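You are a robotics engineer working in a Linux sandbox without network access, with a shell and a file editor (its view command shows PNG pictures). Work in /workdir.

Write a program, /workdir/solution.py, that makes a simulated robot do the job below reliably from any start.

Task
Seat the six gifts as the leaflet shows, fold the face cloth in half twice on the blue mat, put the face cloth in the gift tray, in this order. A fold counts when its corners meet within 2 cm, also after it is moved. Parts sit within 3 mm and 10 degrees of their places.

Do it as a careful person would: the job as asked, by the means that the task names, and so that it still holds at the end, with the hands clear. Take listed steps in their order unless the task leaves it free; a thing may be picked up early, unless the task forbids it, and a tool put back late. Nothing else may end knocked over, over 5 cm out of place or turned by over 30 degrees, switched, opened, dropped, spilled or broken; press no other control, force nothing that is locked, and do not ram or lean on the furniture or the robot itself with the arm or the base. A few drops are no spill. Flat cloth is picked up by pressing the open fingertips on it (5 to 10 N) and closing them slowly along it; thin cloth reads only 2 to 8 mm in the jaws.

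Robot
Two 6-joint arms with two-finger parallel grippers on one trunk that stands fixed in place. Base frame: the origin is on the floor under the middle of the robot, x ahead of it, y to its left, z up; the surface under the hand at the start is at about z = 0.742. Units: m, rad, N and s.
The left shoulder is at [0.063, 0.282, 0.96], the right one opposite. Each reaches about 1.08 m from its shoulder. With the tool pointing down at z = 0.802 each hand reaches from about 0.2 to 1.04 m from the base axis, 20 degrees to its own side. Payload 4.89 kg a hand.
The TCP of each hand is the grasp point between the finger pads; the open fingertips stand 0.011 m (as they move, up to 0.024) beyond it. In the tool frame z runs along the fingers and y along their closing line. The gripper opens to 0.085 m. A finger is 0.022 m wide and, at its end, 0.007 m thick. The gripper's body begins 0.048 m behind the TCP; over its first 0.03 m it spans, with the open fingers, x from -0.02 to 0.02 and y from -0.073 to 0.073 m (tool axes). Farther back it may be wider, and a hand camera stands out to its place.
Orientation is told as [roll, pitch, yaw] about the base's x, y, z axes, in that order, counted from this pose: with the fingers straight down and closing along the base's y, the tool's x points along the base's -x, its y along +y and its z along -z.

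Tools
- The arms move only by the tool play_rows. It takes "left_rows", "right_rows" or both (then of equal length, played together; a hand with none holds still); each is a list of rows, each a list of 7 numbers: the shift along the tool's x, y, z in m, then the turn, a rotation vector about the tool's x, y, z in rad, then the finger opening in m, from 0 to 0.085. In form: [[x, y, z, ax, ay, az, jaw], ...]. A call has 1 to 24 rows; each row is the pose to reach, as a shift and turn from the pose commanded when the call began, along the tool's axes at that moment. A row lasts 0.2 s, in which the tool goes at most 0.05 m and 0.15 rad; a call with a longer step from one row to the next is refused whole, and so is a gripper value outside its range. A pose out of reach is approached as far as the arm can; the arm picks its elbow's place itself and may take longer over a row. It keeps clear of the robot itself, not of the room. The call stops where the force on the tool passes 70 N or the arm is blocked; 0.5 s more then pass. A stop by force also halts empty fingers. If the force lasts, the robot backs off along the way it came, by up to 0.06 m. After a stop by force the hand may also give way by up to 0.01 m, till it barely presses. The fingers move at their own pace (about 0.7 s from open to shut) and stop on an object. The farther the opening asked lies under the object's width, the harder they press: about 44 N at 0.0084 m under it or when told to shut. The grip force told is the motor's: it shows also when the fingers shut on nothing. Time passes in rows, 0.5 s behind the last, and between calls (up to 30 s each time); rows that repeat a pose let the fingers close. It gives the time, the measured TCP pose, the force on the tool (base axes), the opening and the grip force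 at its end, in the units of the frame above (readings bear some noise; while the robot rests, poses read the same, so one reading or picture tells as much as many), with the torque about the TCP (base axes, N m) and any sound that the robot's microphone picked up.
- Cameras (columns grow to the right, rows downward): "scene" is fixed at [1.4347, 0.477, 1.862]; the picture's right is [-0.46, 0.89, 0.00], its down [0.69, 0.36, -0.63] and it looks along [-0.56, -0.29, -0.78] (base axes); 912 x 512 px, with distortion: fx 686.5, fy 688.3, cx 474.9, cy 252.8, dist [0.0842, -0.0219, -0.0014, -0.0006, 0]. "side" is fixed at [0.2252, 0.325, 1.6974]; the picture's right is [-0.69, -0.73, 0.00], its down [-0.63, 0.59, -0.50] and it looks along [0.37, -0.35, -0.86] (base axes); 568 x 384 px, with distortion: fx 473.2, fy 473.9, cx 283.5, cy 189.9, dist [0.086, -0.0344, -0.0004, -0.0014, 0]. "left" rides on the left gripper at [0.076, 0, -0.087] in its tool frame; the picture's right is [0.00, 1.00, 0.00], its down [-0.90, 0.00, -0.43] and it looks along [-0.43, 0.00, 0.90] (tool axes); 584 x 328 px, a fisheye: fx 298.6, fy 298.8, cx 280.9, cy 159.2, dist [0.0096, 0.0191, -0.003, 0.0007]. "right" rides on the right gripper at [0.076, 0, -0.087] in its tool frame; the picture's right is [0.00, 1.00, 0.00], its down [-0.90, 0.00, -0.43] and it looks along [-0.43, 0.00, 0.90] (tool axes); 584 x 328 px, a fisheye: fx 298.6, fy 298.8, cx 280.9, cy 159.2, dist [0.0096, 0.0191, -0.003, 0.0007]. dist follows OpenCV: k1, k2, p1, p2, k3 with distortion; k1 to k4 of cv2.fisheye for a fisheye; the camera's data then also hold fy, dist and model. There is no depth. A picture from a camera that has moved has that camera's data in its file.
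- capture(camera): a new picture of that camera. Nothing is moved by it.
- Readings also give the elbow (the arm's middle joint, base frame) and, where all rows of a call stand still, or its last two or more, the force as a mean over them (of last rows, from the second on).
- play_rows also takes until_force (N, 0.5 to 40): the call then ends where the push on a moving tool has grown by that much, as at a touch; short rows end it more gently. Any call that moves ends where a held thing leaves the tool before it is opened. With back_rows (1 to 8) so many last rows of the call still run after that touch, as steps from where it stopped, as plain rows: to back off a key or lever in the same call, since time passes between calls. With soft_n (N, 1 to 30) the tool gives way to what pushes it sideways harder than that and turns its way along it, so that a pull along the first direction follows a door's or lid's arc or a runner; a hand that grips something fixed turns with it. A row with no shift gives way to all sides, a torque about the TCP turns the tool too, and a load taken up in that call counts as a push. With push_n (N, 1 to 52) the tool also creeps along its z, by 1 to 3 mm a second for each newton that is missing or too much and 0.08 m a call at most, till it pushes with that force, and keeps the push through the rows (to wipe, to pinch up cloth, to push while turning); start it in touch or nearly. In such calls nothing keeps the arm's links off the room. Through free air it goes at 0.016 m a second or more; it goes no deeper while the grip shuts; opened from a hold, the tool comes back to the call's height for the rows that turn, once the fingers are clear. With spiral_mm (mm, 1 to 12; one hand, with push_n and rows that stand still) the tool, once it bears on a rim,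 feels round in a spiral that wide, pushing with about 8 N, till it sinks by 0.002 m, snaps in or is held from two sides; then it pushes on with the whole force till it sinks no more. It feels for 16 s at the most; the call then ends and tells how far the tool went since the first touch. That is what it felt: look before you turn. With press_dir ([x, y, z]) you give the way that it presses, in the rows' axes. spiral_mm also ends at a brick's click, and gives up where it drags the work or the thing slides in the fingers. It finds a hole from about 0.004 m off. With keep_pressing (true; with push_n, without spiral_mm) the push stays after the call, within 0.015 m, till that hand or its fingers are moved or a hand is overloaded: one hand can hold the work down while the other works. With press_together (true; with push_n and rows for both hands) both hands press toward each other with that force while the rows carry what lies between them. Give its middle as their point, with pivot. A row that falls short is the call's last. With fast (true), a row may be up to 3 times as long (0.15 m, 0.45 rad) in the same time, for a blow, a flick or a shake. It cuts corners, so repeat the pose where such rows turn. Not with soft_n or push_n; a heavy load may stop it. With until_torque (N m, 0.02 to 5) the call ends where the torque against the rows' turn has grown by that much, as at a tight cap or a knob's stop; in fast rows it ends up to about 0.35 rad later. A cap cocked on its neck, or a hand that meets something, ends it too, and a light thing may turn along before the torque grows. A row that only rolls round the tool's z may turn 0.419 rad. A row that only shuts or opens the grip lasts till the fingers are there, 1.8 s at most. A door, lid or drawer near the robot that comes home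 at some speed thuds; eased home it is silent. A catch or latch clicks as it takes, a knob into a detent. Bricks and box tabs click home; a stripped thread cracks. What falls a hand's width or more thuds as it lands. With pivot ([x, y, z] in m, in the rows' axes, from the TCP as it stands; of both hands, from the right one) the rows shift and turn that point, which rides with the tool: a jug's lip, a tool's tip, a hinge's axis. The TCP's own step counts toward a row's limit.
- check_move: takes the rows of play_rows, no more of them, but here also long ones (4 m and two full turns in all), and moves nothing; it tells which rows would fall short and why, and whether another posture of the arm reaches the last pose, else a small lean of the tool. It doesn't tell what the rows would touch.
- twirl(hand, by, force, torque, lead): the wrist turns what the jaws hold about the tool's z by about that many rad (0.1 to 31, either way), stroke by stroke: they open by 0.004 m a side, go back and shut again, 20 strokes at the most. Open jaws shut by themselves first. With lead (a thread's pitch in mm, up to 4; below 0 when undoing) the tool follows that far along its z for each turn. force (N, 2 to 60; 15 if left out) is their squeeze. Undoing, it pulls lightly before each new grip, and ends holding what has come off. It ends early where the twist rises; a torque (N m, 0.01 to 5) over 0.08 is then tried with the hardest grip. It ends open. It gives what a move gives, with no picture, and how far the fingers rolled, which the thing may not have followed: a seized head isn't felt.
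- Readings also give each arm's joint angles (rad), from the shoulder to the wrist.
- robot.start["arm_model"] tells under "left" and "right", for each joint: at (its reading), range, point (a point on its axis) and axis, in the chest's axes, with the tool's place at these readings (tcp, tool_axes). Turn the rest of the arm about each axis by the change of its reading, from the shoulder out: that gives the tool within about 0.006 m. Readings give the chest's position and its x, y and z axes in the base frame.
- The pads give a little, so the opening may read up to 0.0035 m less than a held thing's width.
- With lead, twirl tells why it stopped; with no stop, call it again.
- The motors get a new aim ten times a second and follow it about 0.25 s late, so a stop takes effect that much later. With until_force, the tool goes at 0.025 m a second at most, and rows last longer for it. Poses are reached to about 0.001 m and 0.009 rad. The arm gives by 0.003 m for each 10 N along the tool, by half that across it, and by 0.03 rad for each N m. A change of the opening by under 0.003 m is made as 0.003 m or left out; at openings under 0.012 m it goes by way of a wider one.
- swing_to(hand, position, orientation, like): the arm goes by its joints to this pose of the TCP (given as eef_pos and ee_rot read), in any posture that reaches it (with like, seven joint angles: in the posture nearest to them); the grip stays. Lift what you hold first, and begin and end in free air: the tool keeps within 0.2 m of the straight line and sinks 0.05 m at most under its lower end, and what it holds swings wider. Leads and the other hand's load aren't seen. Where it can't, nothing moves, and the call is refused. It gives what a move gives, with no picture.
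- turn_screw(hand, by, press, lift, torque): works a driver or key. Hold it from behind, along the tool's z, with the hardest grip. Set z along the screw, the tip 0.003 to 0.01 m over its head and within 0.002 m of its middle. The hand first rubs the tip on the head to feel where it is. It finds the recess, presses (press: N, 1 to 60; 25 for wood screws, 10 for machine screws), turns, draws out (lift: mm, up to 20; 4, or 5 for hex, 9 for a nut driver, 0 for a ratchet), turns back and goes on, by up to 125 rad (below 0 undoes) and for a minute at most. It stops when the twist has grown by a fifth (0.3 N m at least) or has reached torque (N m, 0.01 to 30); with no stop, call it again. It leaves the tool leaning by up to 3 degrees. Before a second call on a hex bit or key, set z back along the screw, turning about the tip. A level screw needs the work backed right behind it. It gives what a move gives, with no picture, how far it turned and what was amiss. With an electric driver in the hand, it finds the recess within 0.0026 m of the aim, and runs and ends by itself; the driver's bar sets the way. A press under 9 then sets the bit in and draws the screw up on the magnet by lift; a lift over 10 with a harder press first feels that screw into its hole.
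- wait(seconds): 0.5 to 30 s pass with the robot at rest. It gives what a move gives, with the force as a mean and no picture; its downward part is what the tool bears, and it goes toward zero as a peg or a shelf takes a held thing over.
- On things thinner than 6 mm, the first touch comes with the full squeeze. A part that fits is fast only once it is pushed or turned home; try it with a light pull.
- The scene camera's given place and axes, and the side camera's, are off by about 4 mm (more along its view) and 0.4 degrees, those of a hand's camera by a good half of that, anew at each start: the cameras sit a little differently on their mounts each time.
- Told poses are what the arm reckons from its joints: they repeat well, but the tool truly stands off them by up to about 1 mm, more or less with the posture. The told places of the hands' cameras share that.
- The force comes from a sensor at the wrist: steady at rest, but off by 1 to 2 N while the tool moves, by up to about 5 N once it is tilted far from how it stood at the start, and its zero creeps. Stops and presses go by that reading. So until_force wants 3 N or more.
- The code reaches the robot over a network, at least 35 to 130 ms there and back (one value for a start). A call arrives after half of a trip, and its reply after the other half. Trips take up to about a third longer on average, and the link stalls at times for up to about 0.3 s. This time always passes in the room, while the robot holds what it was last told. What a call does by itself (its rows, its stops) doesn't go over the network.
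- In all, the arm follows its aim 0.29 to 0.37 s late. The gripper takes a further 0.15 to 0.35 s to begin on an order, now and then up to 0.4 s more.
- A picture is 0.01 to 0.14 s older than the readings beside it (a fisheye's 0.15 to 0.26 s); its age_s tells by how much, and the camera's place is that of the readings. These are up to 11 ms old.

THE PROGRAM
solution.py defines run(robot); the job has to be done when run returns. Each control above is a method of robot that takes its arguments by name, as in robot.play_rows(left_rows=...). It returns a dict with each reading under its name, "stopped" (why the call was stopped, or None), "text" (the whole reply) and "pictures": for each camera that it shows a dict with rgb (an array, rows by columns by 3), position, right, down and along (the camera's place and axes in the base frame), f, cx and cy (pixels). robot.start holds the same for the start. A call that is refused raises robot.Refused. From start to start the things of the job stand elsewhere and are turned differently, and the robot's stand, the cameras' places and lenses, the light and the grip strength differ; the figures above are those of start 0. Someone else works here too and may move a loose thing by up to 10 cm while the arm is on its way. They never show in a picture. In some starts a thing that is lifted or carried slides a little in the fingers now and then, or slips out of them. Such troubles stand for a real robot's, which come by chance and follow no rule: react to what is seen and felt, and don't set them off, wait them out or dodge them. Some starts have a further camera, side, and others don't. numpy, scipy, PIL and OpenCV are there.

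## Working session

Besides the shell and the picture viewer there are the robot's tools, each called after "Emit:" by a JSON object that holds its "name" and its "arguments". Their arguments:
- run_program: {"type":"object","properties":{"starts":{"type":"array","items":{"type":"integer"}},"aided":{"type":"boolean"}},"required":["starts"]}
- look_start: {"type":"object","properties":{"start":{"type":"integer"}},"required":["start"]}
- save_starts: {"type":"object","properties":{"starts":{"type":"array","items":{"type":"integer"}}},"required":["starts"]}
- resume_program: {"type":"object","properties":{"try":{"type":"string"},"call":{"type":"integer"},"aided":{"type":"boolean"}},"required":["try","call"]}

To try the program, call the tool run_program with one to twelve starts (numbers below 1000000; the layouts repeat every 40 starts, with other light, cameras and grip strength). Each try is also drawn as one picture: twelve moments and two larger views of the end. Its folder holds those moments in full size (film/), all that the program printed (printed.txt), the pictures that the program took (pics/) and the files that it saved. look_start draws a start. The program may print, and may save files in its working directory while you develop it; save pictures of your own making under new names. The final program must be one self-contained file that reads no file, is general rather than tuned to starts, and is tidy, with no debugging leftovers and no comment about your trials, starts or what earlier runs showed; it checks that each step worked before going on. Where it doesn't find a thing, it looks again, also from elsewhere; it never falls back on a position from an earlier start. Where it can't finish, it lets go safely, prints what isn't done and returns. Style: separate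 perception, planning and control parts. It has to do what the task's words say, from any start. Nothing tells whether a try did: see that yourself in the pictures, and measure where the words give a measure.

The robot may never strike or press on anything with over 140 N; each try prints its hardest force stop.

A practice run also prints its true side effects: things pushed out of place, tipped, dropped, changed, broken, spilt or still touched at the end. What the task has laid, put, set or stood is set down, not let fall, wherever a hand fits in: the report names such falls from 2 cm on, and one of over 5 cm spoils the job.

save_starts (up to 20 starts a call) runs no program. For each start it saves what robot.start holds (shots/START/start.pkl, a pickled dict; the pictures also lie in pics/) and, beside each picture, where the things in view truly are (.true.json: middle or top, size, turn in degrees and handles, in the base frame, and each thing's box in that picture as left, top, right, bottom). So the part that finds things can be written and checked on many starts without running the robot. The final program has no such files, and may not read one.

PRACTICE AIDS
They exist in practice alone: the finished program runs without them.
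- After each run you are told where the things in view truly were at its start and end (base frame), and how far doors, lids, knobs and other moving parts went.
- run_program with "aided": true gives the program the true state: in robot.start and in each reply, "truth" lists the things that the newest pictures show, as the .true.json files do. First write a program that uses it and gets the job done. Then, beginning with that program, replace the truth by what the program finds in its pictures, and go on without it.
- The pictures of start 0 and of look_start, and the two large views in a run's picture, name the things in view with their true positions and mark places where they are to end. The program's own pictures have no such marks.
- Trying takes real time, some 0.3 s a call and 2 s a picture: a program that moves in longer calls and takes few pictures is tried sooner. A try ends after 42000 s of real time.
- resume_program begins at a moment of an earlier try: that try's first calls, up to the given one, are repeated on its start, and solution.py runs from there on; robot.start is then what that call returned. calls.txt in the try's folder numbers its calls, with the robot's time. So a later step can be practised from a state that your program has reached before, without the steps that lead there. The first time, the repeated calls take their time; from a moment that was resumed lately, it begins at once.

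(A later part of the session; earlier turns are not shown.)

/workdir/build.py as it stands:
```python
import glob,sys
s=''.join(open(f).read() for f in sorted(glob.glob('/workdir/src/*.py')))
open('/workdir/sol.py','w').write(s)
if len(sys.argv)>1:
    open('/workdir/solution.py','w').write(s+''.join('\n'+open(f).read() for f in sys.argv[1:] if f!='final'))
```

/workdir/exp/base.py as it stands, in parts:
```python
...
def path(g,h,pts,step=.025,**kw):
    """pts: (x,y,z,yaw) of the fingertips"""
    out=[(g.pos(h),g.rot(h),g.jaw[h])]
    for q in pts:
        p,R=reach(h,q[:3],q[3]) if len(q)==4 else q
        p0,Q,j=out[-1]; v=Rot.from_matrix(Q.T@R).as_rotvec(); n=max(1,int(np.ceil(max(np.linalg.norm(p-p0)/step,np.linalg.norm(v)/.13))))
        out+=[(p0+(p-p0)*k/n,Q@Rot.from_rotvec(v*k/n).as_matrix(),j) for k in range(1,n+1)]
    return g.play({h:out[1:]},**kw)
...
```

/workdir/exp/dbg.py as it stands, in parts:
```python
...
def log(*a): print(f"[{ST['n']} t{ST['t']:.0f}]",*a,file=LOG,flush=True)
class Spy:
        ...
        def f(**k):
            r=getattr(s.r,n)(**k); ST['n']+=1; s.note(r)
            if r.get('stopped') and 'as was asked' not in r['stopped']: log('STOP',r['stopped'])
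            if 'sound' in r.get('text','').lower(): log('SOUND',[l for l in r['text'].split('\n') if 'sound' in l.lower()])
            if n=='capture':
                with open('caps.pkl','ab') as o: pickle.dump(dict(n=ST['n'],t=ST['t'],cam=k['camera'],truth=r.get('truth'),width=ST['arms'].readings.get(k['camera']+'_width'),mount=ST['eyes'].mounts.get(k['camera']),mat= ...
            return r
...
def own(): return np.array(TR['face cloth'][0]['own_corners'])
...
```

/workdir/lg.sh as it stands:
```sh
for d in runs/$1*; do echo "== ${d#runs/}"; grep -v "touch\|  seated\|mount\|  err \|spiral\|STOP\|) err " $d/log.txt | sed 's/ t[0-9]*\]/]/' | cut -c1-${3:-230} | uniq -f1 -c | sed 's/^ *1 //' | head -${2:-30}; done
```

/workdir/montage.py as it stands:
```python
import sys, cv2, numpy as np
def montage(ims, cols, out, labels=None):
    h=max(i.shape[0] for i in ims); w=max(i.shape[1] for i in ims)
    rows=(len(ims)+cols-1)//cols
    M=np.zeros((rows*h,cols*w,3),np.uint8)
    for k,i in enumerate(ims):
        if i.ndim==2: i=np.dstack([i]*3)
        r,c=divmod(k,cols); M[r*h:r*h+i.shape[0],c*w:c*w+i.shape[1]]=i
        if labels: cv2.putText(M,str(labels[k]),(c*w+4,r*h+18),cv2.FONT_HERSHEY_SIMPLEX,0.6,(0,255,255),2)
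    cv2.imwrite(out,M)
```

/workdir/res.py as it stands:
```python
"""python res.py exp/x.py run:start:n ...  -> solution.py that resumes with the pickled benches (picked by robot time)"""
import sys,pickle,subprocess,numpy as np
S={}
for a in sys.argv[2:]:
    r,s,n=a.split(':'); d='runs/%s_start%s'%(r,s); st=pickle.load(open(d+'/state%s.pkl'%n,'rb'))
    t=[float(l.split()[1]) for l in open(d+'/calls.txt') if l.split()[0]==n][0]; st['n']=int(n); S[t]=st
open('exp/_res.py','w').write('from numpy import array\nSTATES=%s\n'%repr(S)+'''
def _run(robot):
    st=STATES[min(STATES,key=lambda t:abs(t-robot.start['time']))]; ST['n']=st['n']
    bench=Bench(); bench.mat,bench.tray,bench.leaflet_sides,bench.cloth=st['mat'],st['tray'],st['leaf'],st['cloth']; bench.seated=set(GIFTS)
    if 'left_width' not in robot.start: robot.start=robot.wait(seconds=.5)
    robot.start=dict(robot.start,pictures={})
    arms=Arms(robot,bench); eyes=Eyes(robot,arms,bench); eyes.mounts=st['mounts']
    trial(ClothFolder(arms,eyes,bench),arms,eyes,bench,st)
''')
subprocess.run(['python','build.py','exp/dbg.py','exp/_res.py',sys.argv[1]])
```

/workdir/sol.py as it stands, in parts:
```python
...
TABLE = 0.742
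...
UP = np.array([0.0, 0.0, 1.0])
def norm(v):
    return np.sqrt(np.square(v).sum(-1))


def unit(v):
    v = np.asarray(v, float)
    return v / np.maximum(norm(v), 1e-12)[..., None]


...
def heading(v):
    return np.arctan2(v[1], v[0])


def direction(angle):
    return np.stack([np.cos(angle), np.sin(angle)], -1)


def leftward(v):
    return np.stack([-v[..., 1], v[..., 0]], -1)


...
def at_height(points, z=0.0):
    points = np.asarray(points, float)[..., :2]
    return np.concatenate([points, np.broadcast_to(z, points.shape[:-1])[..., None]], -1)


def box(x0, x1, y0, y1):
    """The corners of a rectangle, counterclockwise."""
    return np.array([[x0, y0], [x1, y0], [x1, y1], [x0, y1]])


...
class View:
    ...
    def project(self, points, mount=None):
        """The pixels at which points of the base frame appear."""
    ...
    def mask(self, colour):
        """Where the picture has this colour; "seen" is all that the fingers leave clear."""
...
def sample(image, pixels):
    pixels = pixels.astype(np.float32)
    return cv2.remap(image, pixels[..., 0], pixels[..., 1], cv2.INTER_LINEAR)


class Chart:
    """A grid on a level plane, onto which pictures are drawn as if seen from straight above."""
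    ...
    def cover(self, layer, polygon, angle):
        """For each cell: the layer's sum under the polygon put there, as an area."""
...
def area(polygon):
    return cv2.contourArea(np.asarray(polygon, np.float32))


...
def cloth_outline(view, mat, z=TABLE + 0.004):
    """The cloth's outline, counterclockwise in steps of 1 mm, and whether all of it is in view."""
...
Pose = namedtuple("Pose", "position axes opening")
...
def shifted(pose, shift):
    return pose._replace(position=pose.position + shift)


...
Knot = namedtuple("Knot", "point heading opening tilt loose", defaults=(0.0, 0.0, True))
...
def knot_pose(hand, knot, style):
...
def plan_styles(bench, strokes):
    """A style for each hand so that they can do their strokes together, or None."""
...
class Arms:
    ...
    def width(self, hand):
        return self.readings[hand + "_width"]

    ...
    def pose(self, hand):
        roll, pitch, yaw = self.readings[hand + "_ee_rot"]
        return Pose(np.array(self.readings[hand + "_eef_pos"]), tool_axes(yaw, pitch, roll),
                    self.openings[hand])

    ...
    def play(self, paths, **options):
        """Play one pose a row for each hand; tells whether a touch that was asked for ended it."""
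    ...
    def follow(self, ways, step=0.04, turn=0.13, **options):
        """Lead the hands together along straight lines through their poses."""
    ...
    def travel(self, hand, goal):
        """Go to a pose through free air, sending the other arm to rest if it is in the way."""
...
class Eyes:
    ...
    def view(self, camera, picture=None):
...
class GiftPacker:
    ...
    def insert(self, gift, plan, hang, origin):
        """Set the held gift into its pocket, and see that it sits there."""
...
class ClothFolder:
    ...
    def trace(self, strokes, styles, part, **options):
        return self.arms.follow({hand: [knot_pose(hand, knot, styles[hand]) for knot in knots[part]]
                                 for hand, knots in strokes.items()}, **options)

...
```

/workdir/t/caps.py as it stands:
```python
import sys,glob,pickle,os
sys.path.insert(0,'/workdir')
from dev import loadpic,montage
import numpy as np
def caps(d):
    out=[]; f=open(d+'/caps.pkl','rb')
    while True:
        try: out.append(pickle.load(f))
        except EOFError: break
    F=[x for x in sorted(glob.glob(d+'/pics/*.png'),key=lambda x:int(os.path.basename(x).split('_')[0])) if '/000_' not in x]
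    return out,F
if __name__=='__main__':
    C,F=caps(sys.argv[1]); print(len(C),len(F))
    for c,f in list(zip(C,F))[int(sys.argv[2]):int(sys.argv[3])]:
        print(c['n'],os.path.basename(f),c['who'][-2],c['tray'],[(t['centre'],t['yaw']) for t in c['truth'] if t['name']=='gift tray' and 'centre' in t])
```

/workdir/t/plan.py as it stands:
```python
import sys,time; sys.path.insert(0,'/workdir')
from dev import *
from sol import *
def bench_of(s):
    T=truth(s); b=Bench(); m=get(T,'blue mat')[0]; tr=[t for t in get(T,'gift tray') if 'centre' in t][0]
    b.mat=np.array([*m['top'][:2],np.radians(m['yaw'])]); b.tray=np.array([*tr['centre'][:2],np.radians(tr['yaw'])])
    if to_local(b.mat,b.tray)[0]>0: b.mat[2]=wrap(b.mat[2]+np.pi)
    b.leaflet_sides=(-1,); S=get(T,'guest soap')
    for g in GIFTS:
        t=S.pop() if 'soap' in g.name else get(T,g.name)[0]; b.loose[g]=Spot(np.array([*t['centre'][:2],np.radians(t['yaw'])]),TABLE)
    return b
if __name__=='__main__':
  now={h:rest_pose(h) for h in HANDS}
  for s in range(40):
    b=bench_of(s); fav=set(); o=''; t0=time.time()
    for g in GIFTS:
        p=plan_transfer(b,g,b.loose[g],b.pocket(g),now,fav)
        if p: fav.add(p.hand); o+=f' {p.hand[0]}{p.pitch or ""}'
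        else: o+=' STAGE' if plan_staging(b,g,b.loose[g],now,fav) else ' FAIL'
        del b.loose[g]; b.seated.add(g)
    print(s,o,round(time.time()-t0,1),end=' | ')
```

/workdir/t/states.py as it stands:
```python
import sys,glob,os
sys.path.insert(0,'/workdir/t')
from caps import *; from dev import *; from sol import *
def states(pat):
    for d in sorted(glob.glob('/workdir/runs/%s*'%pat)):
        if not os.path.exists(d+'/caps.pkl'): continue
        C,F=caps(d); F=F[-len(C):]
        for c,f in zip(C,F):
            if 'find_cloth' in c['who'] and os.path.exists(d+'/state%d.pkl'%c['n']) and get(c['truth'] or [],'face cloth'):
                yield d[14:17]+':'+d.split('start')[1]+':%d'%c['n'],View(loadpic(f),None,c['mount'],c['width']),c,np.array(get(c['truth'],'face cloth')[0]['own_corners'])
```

View /workdir/v/m0.png

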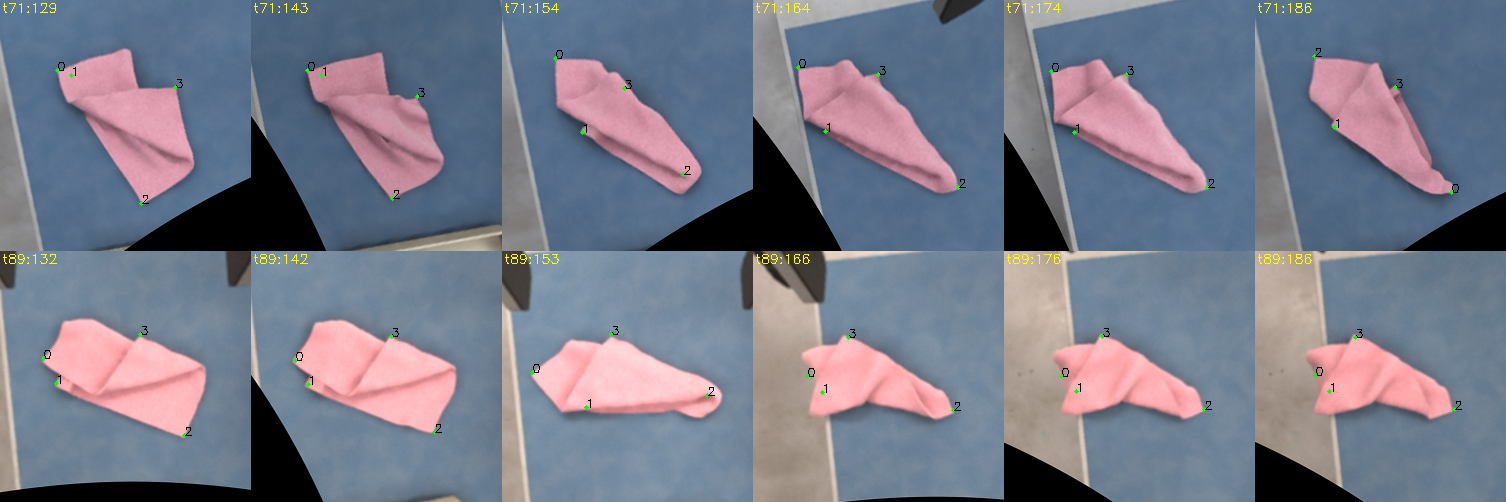

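```bash
cd /workdir && cat exp/base.py | head -120; cat exp/e9.py; sed -n 125,135p runs/010_start23/calls.txt | cut -c1-200
```

```text
import numpy as np, cv2, time, pickle
from scipy.spatial.transform import Rotation as Rot
np.set_printoptions(precision=4,suppress=True,linewidth=200)
R0=np.diag([-1.,1,-1])
def down(yaw,pitch=0.,roll=0.):
    return Rot.from_euler('xyz',[roll,pitch,yaw]).as_matrix()@R0
class Rig:
    def __init__(s,robot):
        s.robot=robot; s.st=robot.start; s.truth=robot.start.get('truth')
        s.jaw={h:min(.085,max(0,s.st[h+'_width'])) for h in ('left','right')}
        for h in s.jaw:
            if s.st[h+'_grip_force']>5: s.jaw[h]=0.
    def upd(s,r):
        if 'left_eef_pos' in r: s.st=r
        if r.get('truth'): s.truth=r['truth']
        return r
    def pos(s,h): return np.array(s.st[h+'_eef_pos'])
    def rot(s,h): return Rot.from_euler('xyz',s.st[h+'_ee_rot']).as_matrix()@R0
    def get(s,n): return [t for t in s.truth if t['name']==n]
    def cap(s,c):
        r=s.upd(s.robot.capture(camera=c)); return r['pictures'][c]
    def play(s,paths,**kw):
        n=len(next(iter(paths.values()))); r=None
        for i in range(0,n,24):
            a={}
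            for h,path in paths.items():
                p,R=s.pos(h),s.rot(h)
                a[h+'_rows']=[[*map(float,R.T@(q-p)),*map(float,Rot.from_matrix(R.T@Q).as_rotvec()),float(j)] for q,Q,j in path[i:i+24]]
                s.jaw[h]=a[h+'_rows'][-1][6]
            r=s.upd(s.robot.play_rows(**a,**kw))
            if r['stopped']: (print('  stopped:',r['stopped'][:70]) if 'as was asked' not in r['stopped'] else 0); break
        return r
    def line(s,h,p,R,jaw,n):
        p0,Q=s.pos(h),s.rot(h); p=p0 if p is None else np.array(p,float); R=Q if R is None else R
        v=Rot.from_matrix(Q.T@R).as_rotvec(); jaw=s.jaw[h] if jaw is None else jaw
        return [(p0+(p-p0)*k/n,Q@Rot.from_rotvec(v*k/n).as_matrix(),jaw) for k in range(1,n+1)]
    def count(s,h,p,R,step,astep):
        d=0 if p is None else np.linalg.norm(np.array(p)-s.pos(h)); a=0 if R is None else Rot.from_matrix(s.rot(h).T@R).magnitude()
        return max(1,int(np.ceil(max(d/step,a/astep))))
    def move(s,h,p=None,R=None,jaw=None,step=.04,astep=.13,**kw):
        return s.play({h:s.line(h,p,R,jaw,s.count(h,p,R,step,astep))},**kw)
    def move2(s,goals,step=.04,astep=.13,**kw):
        n=max(s.count(h,g[0],g[1],step,astep) for h,g in goals.items())
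        return s.play({h:s.line(h,g[0],g[1],g[2] if len(g)>2 else None,n) for h,g in goals.items()},**kw)
    def show(s,h,tag=''):
        st=s.st; print(tag,'t',st['time'],h,st[h+'_eef_pos'],st[h+'_ee_rot'],'F',st[h+'_ft_force'],'w',st[h+'_width'],'g',st[h+'_grip_force'])
    def look(s,h,target,dist,yaw,tilt=0.):
        R=down(yaw,np.radians(25.5)-tilt); al=R@np.array([-.431,0,.9024])
        s.move(h,np.array(target)-al*dist-R@np.array([.076,0,-.087]),R); return s.cap(h)
    def cloth(s,c='scene',tag=''):
        s.cap(c); t=s.get('face cloth')
        if not t: print(tag,'no cloth'); return None
        t=t[0]; print(tag,'own',t['own_corners'],t.get('lies_open'),t['top_z'],[(k,v) for k,v in t.items() if k not in('own_corners','lies_open','corners','name','box','centre','top_z')]); return np.array(t['own_corners'])
    def pinch(s,h,xy,yaw,w=0.04,F=7,tilt=0.):
        R=down(yaw,tilt); s.move(h,[xy[0],xy[1],0.83],R,w); s.move(h,[xy[0],xy[1],0.778],R,w)
        s.move(h,[xy[0],xy[1],0.75],R,w,step=0.002,until_force=4); s.show(h,'touch')
        rows=[[0,0,0,0,0,0,w]]*2+[[0,0,0,0,0,0,float(x)] for x in np.linspace(w,0,9)[1:]]+[[0,0,0,0,0,0,0]]*2
        s.upd(s.robot.play_rows(**{h+'_rows':rows},push_n=F)); s.jaw[h]=0; s.show(h,'pinched')
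    def go(s,h,p,R,jaw=None,step=.04,**kw):
        p0=s.pos(h);Q=s.rot(h);p=np.array(p,float); r0=ik(h,p0,Q)[1]; r1=ik(h,p,R)[1]; jaw=s.jaw[h] if jaw is None else jaw
        def at(t):
            q=p0+(p-p0)*t; z=unit(Q[:,2]*(1-t)+R[:,2]*t); a=wrist(h,q,z)[0]; r=r0+(r1-r0)*t
            x=-(a*np.cos(r)+np.cross(-z,a)*np.sin(r)); return q,np.stack([x,np.cross(z,x),z],1),jaw
        n=max(1,int(np.ceil(np.linalg.norm(p-p0)/step)))
        while True:
            P=[at(k/n) for k in range(n+1)]
            if max(Rot.from_matrix(a[1].T@b[1]).magnitude() for a,b in zip(P,P[1:]))<.13: break
            n+=1
        r=s.play({h:P[1:]},**kw)
        if np.linalg.norm(s.pos(h)-p)>.004 and not r['stopped']: print('SHORT',s.pos(h),p,ik(h,p,R))
        return r
def unit(v): return v/np.linalg.norm(v)
def wrist(h,p,z):
    sg=1 if h=='left' else -1; W=np.array(p)-.242*z-[.06,.42*sg,.96]
    phi=np.arctan2(W[1],W[0])+sg*np.arcsin(.134/np.hypot(W[0],W[1])); n=np.array([-np.sin(phi),np.cos(phi),0])
    a=unit(np.cross(z,n)); w=W-.1*a; w-=n*(w@n); return a,np.linalg.norm(w)
def ik(h,p,R):
    a,d=wrist(h,p,R[:,2]); return .817-d,np.arctan2(np.cross(a,-R[:,0])@-R[:,2],a@-R[:,0])
def rz(a): return np.array([[np.cos(a),-np.sin(a)],[np.sin(a),np.cos(a)]])
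def project(p,P):
    P=np.asarray(P,float); d=P-np.asarray(p['position'])
    x=d@np.asarray(p['right']); y=d@np.asarray(p['down']); z=d@np.asarray(p['along'])
    k=p['dist']
    if p['model']=='fisheye':
        r=np.hypot(x,y); th=np.arctan2(r,z); t2=th*th
        s=th*(1+t2*(k[0]+t2*(k[1]+t2*(k[2]+t2*k[3]))))/np.maximum(r,1e-9)
        a,b=x*s,y*s
    else:
        z=np.maximum(z,1e-3); a,b=x/z,y/z; r2=np.minimum(a*a+b*b,2.0); g=1+r2*(k[0]+r2*(k[1]+r2*k[4]))
        a,b=a*g+2*k[2]*a*b+k[3]*(r2+2*a*a), b*g+k[2]*(r2+2*b*b)+2*k[3]*a*b
    return np.stack([p['f']*a+p['cx'],p['fy']*b+p['cy']],-1)
def top(p,c,size,res=0.001,z=0.747):
    n=int(size/res); u,v=np.meshgrid((np.arange(n)-n/2)*res,(np.arange(n)-n/2)*res)
    P=np.stack([c[0]+u,c[1]-v,u*0+z],-1); q=project(p,P).astype(np.float32)
    return cv2.remap(np.ascontiguousarray(p['rgb']),q[...,0],q[...,1],cv2.INTER_LINEAR),P
def pink(im):
    f=im.astype(float)+5; return (f[...,0]>1.15*f[...,1])&(f[...,0]>.95*f[...,2])
def inward(pic,c):
    im,P=top(pic,c,.08); m=pink(im)&(np.linalg.norm(P[...,:2]-c[:2],axis=-1)<.035); return unit(P[m][:,:2].mean(0)-c[:2])
def reach(h,tip,yaw,margin=.02):
    """tool pose whose closed fingertips are at tip, leaning outward as little as needed"""
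    sg=1 if h=='left' else -1; r=unit(np.array([tip[0]-.06,tip[1]-.42*sg,0]))
    for t in np.arange(0,1.5,.05):
        R=Rot.from_rotvec(np.cross(r,[0,0,1])*t).as_matrix()@down(yaw); p=np.array(tip)-.024*R[:,2]
        if ik(h,p,R)[0]>margin: break
    return p,R
def wrap(a,p=2*np.pi): return (a+p/2)%p-p/2
def path(g,h,pts,step=.025,**kw):
    """pts: (x,y,z,yaw) of the fingertips"""
    out=[(g.pos(h),g.rot(h),g.jaw[h])]
    for q in pts:
        p,R=reach(h,q[:3],q[3]) if len(q)==4 else q
        p0,Q,j=out[-1]; v=Rot.from_matrix(Q.T@R).as_rotvec(); n=max(1,int(np.ceil(max(np.linalg.norm(p-p0)/step,np.linalg.norm(v)/.13))))
        out+=[(p0+(p-p0)*k/n,Q@Rot.from_rotvec(v*k/n).as_matrix(),j) for k in range(1,n+1)]
    return g.play({h:out[1:]},**kw)
def view(g,h='left',at=(.56,-.03,1.05)):
    g.move(h,g.pos(h)+[0,0,.06]); g.go(h,at,down(0),.085); pic=g.cap(h); t=g.get('face cloth')[0]; c=np.array(t['own_corners']); print(c.tolist(),t['lies_open'],t['top_z'],'t',g.st['time']); return pic,c
def wipe(g,h,a,b,yaw,F=4,w=0.):
    R=down(yaw); g.go(h,[*a,.83],R,w); g.move(h,[*a,.785],R,w); g.move(h,[*a,.75],R,w,step=.002,until_force=3); g.show(h,'touch')
    d=R.T@np.array([*(np.array(b)-a),0]); n=int(np.ceil(np.linalg.norm(d)/.008))
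def run(robot):
    g=Rig(robot); t0=time.time(); h='left'
    c=np.array(g.get('face cloth')[0]['own_corners'])[:,:2]
    w=.04; e=unit(c[3]-c[2]); G={}; E={}
    for h,a,b,s in (('left',c[3],c[0],1),('right',c[2],c[1],-1)):
        d=unit(b-a); yd=np.arctan2(d[1],d[0])
        G[h]=(a-s*e*.013+d*(.005+w/2),down(yd-s*np.pi/2),d*w*.4); E[h]=b-s*e*.013-d*.04
    pinchN(g,G,w); g.cloth('right')
    arcN(g,E,d,0,.065,.760)
    g.move2({h:(g.pos(h)+v3(d)*.012,None,.035) for h in G},step=.003); g.cloth('right'); g.cap('left')
    g.move2({h:(g.pos(h)+v3(d)*.06,None) for h in G},step=.01); g.cloth('right'); g.cap('left')
    g.move('right',g.pos('right')+[0,0,.06]); g.go('right',[.45,-.2,.9],down(.6,-.6))
    view(g)
    print('real',time.time()-t0, g.st['time'])
125 188.6 s play_rows
126 191.3 s play_rows
127 192.9 s play_rows
128 194.0 s play_rows
129 196.4 s play_rows
130 196.5 s capture
```

```bash
cd /workdir && cat > /tmp/a.py <<'EOF'
import sys,pickle; sys.path.insert(0,'/workdir/t')
from plan import *
b=bench_of(23)
for r,n in (('010',130),('013',150),('016',183),('015',169)):
    pickle.dump(dict(mat=b.mat,tray=b.tray,leaf=(-1,),mounts={'left':np.zeros(6)},cloth=np.array([[.7,0.]])),open('runs/%s_start23/state%d.pkl'%(r,n),'wb'))
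print(b.mat,b.tray)
EOF
python /tmp/a.py; cat > exp/r3.py <<'EOF'
def trial(f,arms,eyes,bench,st):
    eyes.view('scene'); K=own()[:,:2]; log(K.tolist())
    for rep_ in range(2):
      for bis,w,F,n in CONF:
        K=own()[:,:2]; S={}
        for h,a,b,c in (('left',3,0,2),('right',2,1,3)):
            u,v=unit(K[b]-K[a]),unit(K[c]-K[a]); j=f.random.uniform(-.003,.003)
            d=unit(u+v) if bis else u
            p=K[a]+d*(.016+j+w/2) if bis else K[a]+(.013+j)*v+u*(.006+w/2+j)
            S[h]=[Knot(at_height(p,TABLE+z),heading(d),w,0,False) for z in (.05,.022,.004)]
        sty=plan_styles(bench,S)
        for h in S:
            if norm(arms.pose(h).position-S[h][0].point)>.12: arms.travel(h,knot_pose(h,S[h][0],sty[h]))
        f.trace(S,sty,slice(0,2),step=.02); f.trace(S,sty,slice(2,3),step=.004,until_force=6)
        P={h:[Pose(arms.pose(h).position+t*.4*w*at_height(direction(S[h][0].heading)),arms.pose(h).axes,w*(1-t)) for t in np.clip(np.arange(-3,n+2)/n,0,1)] for h in S}
        t0=ST['t']; arms.play(P,push_n=F); W=[(round(arms.width(h)*1000,1),arms.readings[h+'_grip_force']) for h in S]; dt=ST['t']-t0
        eyes.view('left')
        try:
            arms.follow({h:[shifted(arms.pose(h),UP*.05)] for h in S},step=.015); eyes.view('scene'); Z=((own()[[3,2],2]-TABLE)*1000).round()
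            arms.follow({h:[shifted(arms.pose(h),-UP*.047-.006*at_height(direction(S[h][0].heading)))] for h in S},step=.015)
        except Setback: Z='slip'
        log('bis',bis,'w',w,'F',F,'n',n,'->',W,Z,'dt %.1f'%dt)
        P={h:[Pose(arms.pose(h).position-t*.5*w*at_height(direction(S[h][0].heading)),arms.pose(h).axes,w*t) for t in np.linspace(0,1,6)] for h in S}
        arms.play(P,push_n=4)
        arms.follow({h:[shifted(arms.pose(h),UP*.04)] for h in S}); eyes.view('scene')
CONF=[(0,.04,7,6),(0,.06,7,6),(1,.04,7,6),(1,.06,7,6),(0,.05,7,6),(1,.05,10,6),(1,.04,10,6),(1,.07,7,8)]
EOF
python res.py exp/r3.py 010:23:130
```

```text
[ 0.615  -0.066   0.0175] [ 0.363  -0.057   3.1067]
```

Emit:
{"name": "resume_program", "arguments": {"try": "010_start23", "call": 130, "aided": true}}

```text
start 23: the program ran to its end; ended at 470 s after 165 calls; force stops 0; side effects: none; picture: runs/027_start23/film.png
truly, at the start (base frame, m): gift tray middle [0.363, -0.057, 0.759], turned 178.0 degrees; face cream jar middle [0.619, -0.235, 0.76], turned 145.0 degrees; serum bottle middle [0.65, 0.059, 0.754], turned 150.0 degrees; eye cream pot middle [0.517, -0.075, 0.756], turned -99.0 degrees; lip balm pot middle [0.558, 0.084, 0.756], turned 130.0 degrees; guest soap middle [0.544, -0.159, 0.754], turned 21.0 degrees; guest soap middle [0.458, 0.138, 0.754], turned 76.0 degrees; face cloth middle [0.831, -0.016, 0.768], its own corners [[0.903, 0.014, 0.745], [0.793, -0.038, 0.747], [0.721, -0.065, 0.745], [0.887, -0.053, 0.774]], 25% lying open; blue mat top [0.615, -0.066, 0.742], turned -179.0 degrees; gift tray top [0.361, -0.11, 0.746], turned 178.0 degrees; gift leaflet middle [0.497, -0.417, 0.873], turned -179.0 degrees; boxed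 perfume middle [0.778, -0.653, 0.925], turned 98.0 degrees
truly, at the end (base frame, m): gift tray middle [0.359, -0.056, 0.759], turned 177.0 degrees; face cream jar middle [0.433, 0.027, 0.784], turned 157.0 degrees; serum bottle middle [0.379, 0.031, 0.778], turned 177.0 degrees; eye cream pot middle [0.331, 0.008, 0.78], turned -101.0 degrees; lip balm pot middle [0.334, 0.059, 0.78], turned 130.0 degrees; guest soap middle [0.285, 0.011, 0.778], turned -3.0 degrees; guest soap middle [0.288, 0.061, 0.778], turned -3.0 degrees; face cloth middle [0.573, 0.037, 0.756], its own corners [[0.682, 0.134, 0.745], [0.662, -0.069, 0.745], [0.549, -0.031, 0.745], [0.496, 0.134, 0.745]], 56% lying open; blue mat top [0.615, -0.066, 0.742], turned -179.0 degrees; gift tray top [0.356, -0.109, 0.746], turned 177.0 degrees; gift leaflet middle [0.497, -0.417, 0.873], turned -179.0 degrees
truly, parts that move: mailer right inner wall turns from 90 (shut) to 0 (open) degrees: 0 at the start, 0 to 0 on the way, 0 at the end
```

```bash
cd /workdir; sh lg.sh 027; cat pv.py
```

```text
== 027_start23
[131] [[0.771, 0.127], [0.746, -0.129], [0.5, -0.075], [0.525, 0.169]]
[140] bis 0 w 0.04 F 7 n 6 -> [(6.4, 3.3), (4.5, 4.6)] [34. 42.] dt 3.5
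[150] bis 0 w 0.06 F 7 n 6 -> [(6.7, 10.0), (7.0, 20.0)] [34. 47.] dt 2.9
[158] play !! stopped in row 3 (right hand): the held thing left the tool; the comma
[158] bis 1 w 0.04 F 7 n 6 -> [(6.1, 17.4), (0.0, 2.2)] slip dt 2.8
[168] bis 1 w 0.06 F 7 n 6 -> [(9.0, 24.5), (4.8, 24.9)] [28.  3.] dt 4.1
[178] bis 0 w 0.05 F 7 n 6 -> [(8.0, 23.7), (6.4, 18.0)] [41. 22.] dt 4.2
[188] bis 1 w 0.05 F 10 n 6 -> [(7.7, 19.4), (4.5, 12.7)] [6. 3.] dt 4.2
[196] play !! stopped in row 4 (right hand): the held thing left the tool; the comma
[196] bis 1 w 0.04 F 10 n 6 -> [(6.4, 20.6), (0.0, 1.2)] slip dt 2.9
[207] bis 1 w 0.07 F 7 n 8 -> [(10.2, 22.7), (6.1, 12.7)] [3. 3.] dt 4.4
[218] bis 0 w 0.04 F 7 n 6 -> [(6.7, 14.9), (6.1, 6.8)] [10. 31.] dt 2.9
[228] bis 0 w 0.06 F 7 n 6 -> [(8.3, 24.9), (5.1, 18.2)] [ 3. 34.] dt 2.9
[239] bis 1 w 0.04 F 7 n 6 -> [(6.7, 9.5), (6.4, 17.4)] [ 3. 31.] dt 2.9
[249] bis 1 w 0.06 F 7 n 6 -> [(9.0, 24.6), (6.7, 11.4)] [ 3. 41.] dt 3.5
[260] bis 0 w 0.05 F 7 n 6 -> [(6.1, 18.2), (3.8, 24.9)] [3. 5.] dt 2.9
[271] bis 1 w 0.05 F 10 n 6 -> [(8.3, 23.1), (8.3, 25.2)] [ 3. 20.] dt 3.2
[282] bis 1 w 0.04 F 10 n 6 -> [(6.1, 10.0), (8.0, 21.9)] [27. 10.] dt 3.5
[292] bis 1 w 0.07 F 7 n 8 -> [(10.9, 21.6), (5.1, 24.9)] [16.  3.] dt 4.2
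[295] real 1020
import sys,glob,cv2,os
from montage import montage
d=sorted(glob.glob('runs/*'))[-1] if sys.argv[1]=='-' else glob.glob('runs/'+sys.argv[1]+'*')[0]
f=[x for x in sorted(glob.glob(d+'/pics/*.png')) if '/000_' not in x]
if len(sys.argv)>2: f=eval('f['+sys.argv[2]+']')
from dev import loadpic,project
def rd(x):
    im=cv2.imread(x)
    if 'scene' in x and 'C' in os.environ:
        u,v=project(loadpic(x),eval(os.environ['C'],{'i':f.index(x)})).astype(int); im=im[max(v-80,0):v+80,max(u-142,0):u+142]
    return im
ims=[rd(x) for x in f]
W=int(os.environ.get('W',584))
ims=[cv2.resize(i,(W,int(W*328/584)),interpolation=cv2.INTER_AREA) for i in ims]
montage(ims,1760//W,'v/m0.png',[os.path.basename(x)[:-4] for x in f]); print(d,len(f))
```

```bash
cd /workdir && W=292 C='[.62,.02,.75]' python pv.py 027 '0:24'
```

```text
runs/027_start23 24
```

View /workdir/v/m0.png

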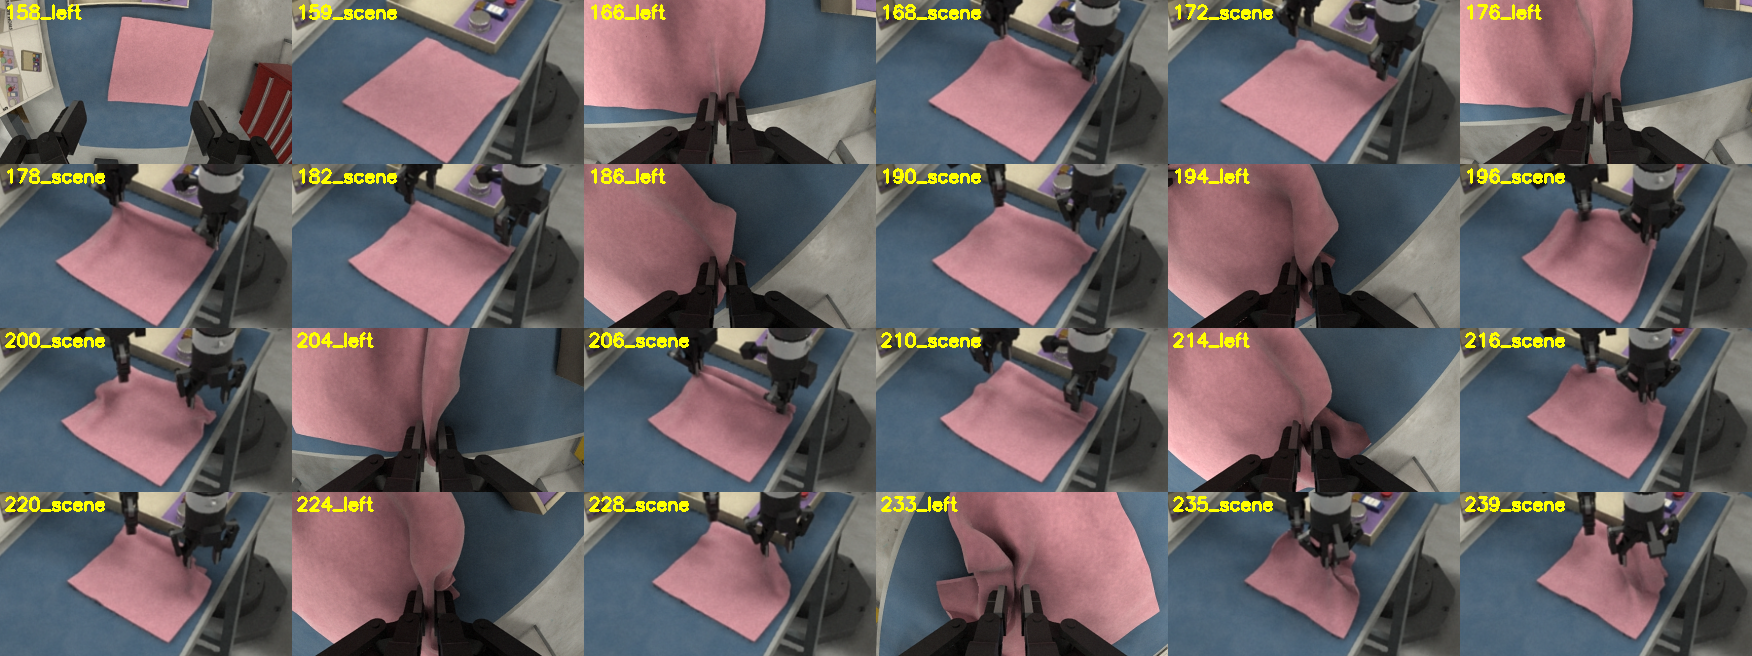

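```bash
cd /workdir && cat > t/wedge.py <<'EOF'
from states import *
def wedges(view,outline,z=TABLE+.008,G0=.012):
    lo,hi=outline.min(0),outline.max(0)
    chart=Chart((*(lo+hi)/2,0.),hi-lo+.03,.0015)
    px=view.project(at_height(chart.points,z))
    shade=sample(np.log(view.rgb@np.float32([.25,.6,.15])+4),px); pink=sample(view.mask('pink'),px)
    g=np.dstack([ndimage.gaussian_filter(shade,1.1,order=o) for o in ((0,1),(1,0))])/G0
    m=norm(g); u=g/np.maximum(m,1e-6)[...,None]
    cells=np.stack(np.meshgrid(*map(np.arange,shade.shape[::-1])),-1)
    crest=np.maximum(m,np.maximum(sample(m,cells+1.5*u),sample(m,cells-1.5*u)))
    s=np.tanh(m)*(m/np.maximum(crest,1e-6))**3
    A=np.arange(0,2*np.pi,np.pi/24); L=[];R=[]
    for a in A:
        c=u@leftward(direction(a)); ray=box(.005,.045,-.0012,.0012)
        L.append(chart.cover(np.float32(s*np.maximum(c,0)**6),ray,a)/area(ray)); R.append(chart.cover(np.float32(s*np.maximum(-c,0)**6),ray,a)/area(ray))
    L,R=np.array(L),np.array(R); inner=box(.008,.035,.008,.035); rough=np.float32(np.maximum(np.tanh(m/2)**2,1-pink))
    I=np.array([chart.cover(rough,inner,a)/area(inner) for a in A])
    R=np.roll(R,-12,0); R=np.maximum(R,.92*np.maximum(np.roll(R,1,0),np.roll(R,-1,0)))
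    S=np.sqrt(L*R)*.5+.5*np.minimum(L,R)-I
    best=S.max(0); out=[]
    for r,c in zip(*np.nonzero((best==ndimage.maximum_filter(best,11))&(best>.3))):
        out.append((best[r,c],chart.points[r,c],A[S[:,r,c].argmax()]+np.pi/4))
    return sorted(out,key=lambda o:-o[0]),chart,shade,pink
if __name__=='__main__':
  ims=[];Ls=[]
  for name,v,c,K in states(sys.argv[1]):
    o=cloth_outline(v,c['mat'])[0]; t0=time.time(); W,ch,sh,pk=wedges(v,o)
    print(name,' '.join('%d:%d/%.2f'%(norm(K[:,:2]-p).argmin(),norm(K[:,:2]-p).min()*1000,s) for s,p,a in W[:6]))
    im=cv2.cvtColor(np.uint8(np.clip((sh-np.median(sh[pk>.5]))*400+150,0,255)),cv2.COLOR_GRAY2BGR); im=cv2.copyMakeBorder(im,0,250,0,250,0)[:250,:250]
    for k in K: cv2.circle(im,tuple(np.int32(ch.cells(k))),3,(0,255,0),-1)
    for s,p,a in W:
        if s>.45: cv2.polylines(im,[np.int32(ch.cells(np.array([p+.03*direction(a-np.pi/4),p,p+.03*direction(a+np.pi/4)])))],0,(0,0,255),1)
    ims.append(im); Ls.append(name)
  print(time.time()-t0); montage(ims,7,'/workdir/v/m0.png',Ls)
EOF
python t/wedge.py '02[356]'
```

```text
023:71:116 2:45/0.34 0:22/0.31 1:22/0.31
023:71:127 2:0/0.79 3:3/0.66 3:107/0.60
023:71:141 3:2/0.71 3:106/0.57 3:73/0.35
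023:71:155 3:9/0.54 2:82/0.49 2:85/0.38 0:85/0.34 1:88/0.33
023:71:169 3:1/0.58
023:71:184 3:4/0.47 1:28/0.46 3:20/0.39 3:17/0.31
023:83:118 0:47/0.35 2:56/0.34 0:33/0.32 0:30/0.31
023:83:129 3:3/0.72 0:5/0.55 1:56/0.45 1:62/0.40 3:54/0.36 1:69/0.35
023:83:142 1:102/0.59 3:1/0.57 2:1/0.39 2:89/0.39 3:72/0.38 2:69/0.36
023:83:155 3:1/0.74 0:98/0.67 2:23/0.40 2:48/0.35
023:83:168 1:94/0.75 3:2/0.59 3:69/0.33 3:42/0.32
023:83:179 3:5/0.47 3:18/0.45 1:57/0.33
023:89:119 
023:89:130 0:5/0.60 1:67/0.59 3:4/0.52 3:19/0.45 0:83/0.39
023:89:143 3:0/0.77 1:91/0.48 2:74/0.45 3:72/0.34 2:31/0.33 1:100/0.33
023:89:161 0:27/0.45 0:22/0.42 2:42/0.42 0:23/0.39 1:52/0.34 1:53/0.32
023:89:171 2:39/0.59 0:18/0.45 0:39/0.35 1:26/0.34
023:89:182 0:19/0.57 1:23/0.34 1:34/0.34 3:26/0.33
025:71:129 3:2/0.58 3:103/0.43 1:47/0.32 0:3/0.31
025:71:143 3:95/0.43 0:3/0.43 1:59/0.32 2:50/0.32 1:36/0.32
025:71:154 0:3/0.61 0:65/0.39 0:56/0.34 3:49/0.33
025:71:164 0:4/0.50 1:54/0.48 0:60/0.48 1:71/0.38 3:64/0.31
025:71:174 0:2/0.73 0:57/0.54 1:57/0.40 1:69/0.36 1:31/0.31
025:71:186 3:73/0.55 3:67/0.39 1:9/0.37
026:89:132 0:7/0.62 1:62/0.58 3:3/0.48 3:9/0.44 3:19/0.37 3:20/0.36
026:89:142 3:2/0.63 1:69/0.62 0:7/0.54 2:10/0.50 3:15/0.46
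026:89:153 0:59/0.54 0:57/0.49 1:32/0.46 0:56/0.39 1:64/0.33
026:89:166 3:11/0.47 0:48/0.44 3:98/0.40 3:61/0.36 1:97/0.34 2:78/0.31
026:89:176 3:4/0.57 3:72/0.53 1:94/0.42 0:50/0.36 3:36/0.33 3:108/0.33
026:89:186 3:6/0.57 3:72/0.50 1:95/0.43 1:36/0.37 1:11/0.32 2:95/0.31
0.20088577270507812/workdir/t/wedge.py:19: RuntimeWarning: invalid value encountered in sqrt
  S=np.sqrt(L*R)*.5+.5*np.minimum(L,R)-I
```

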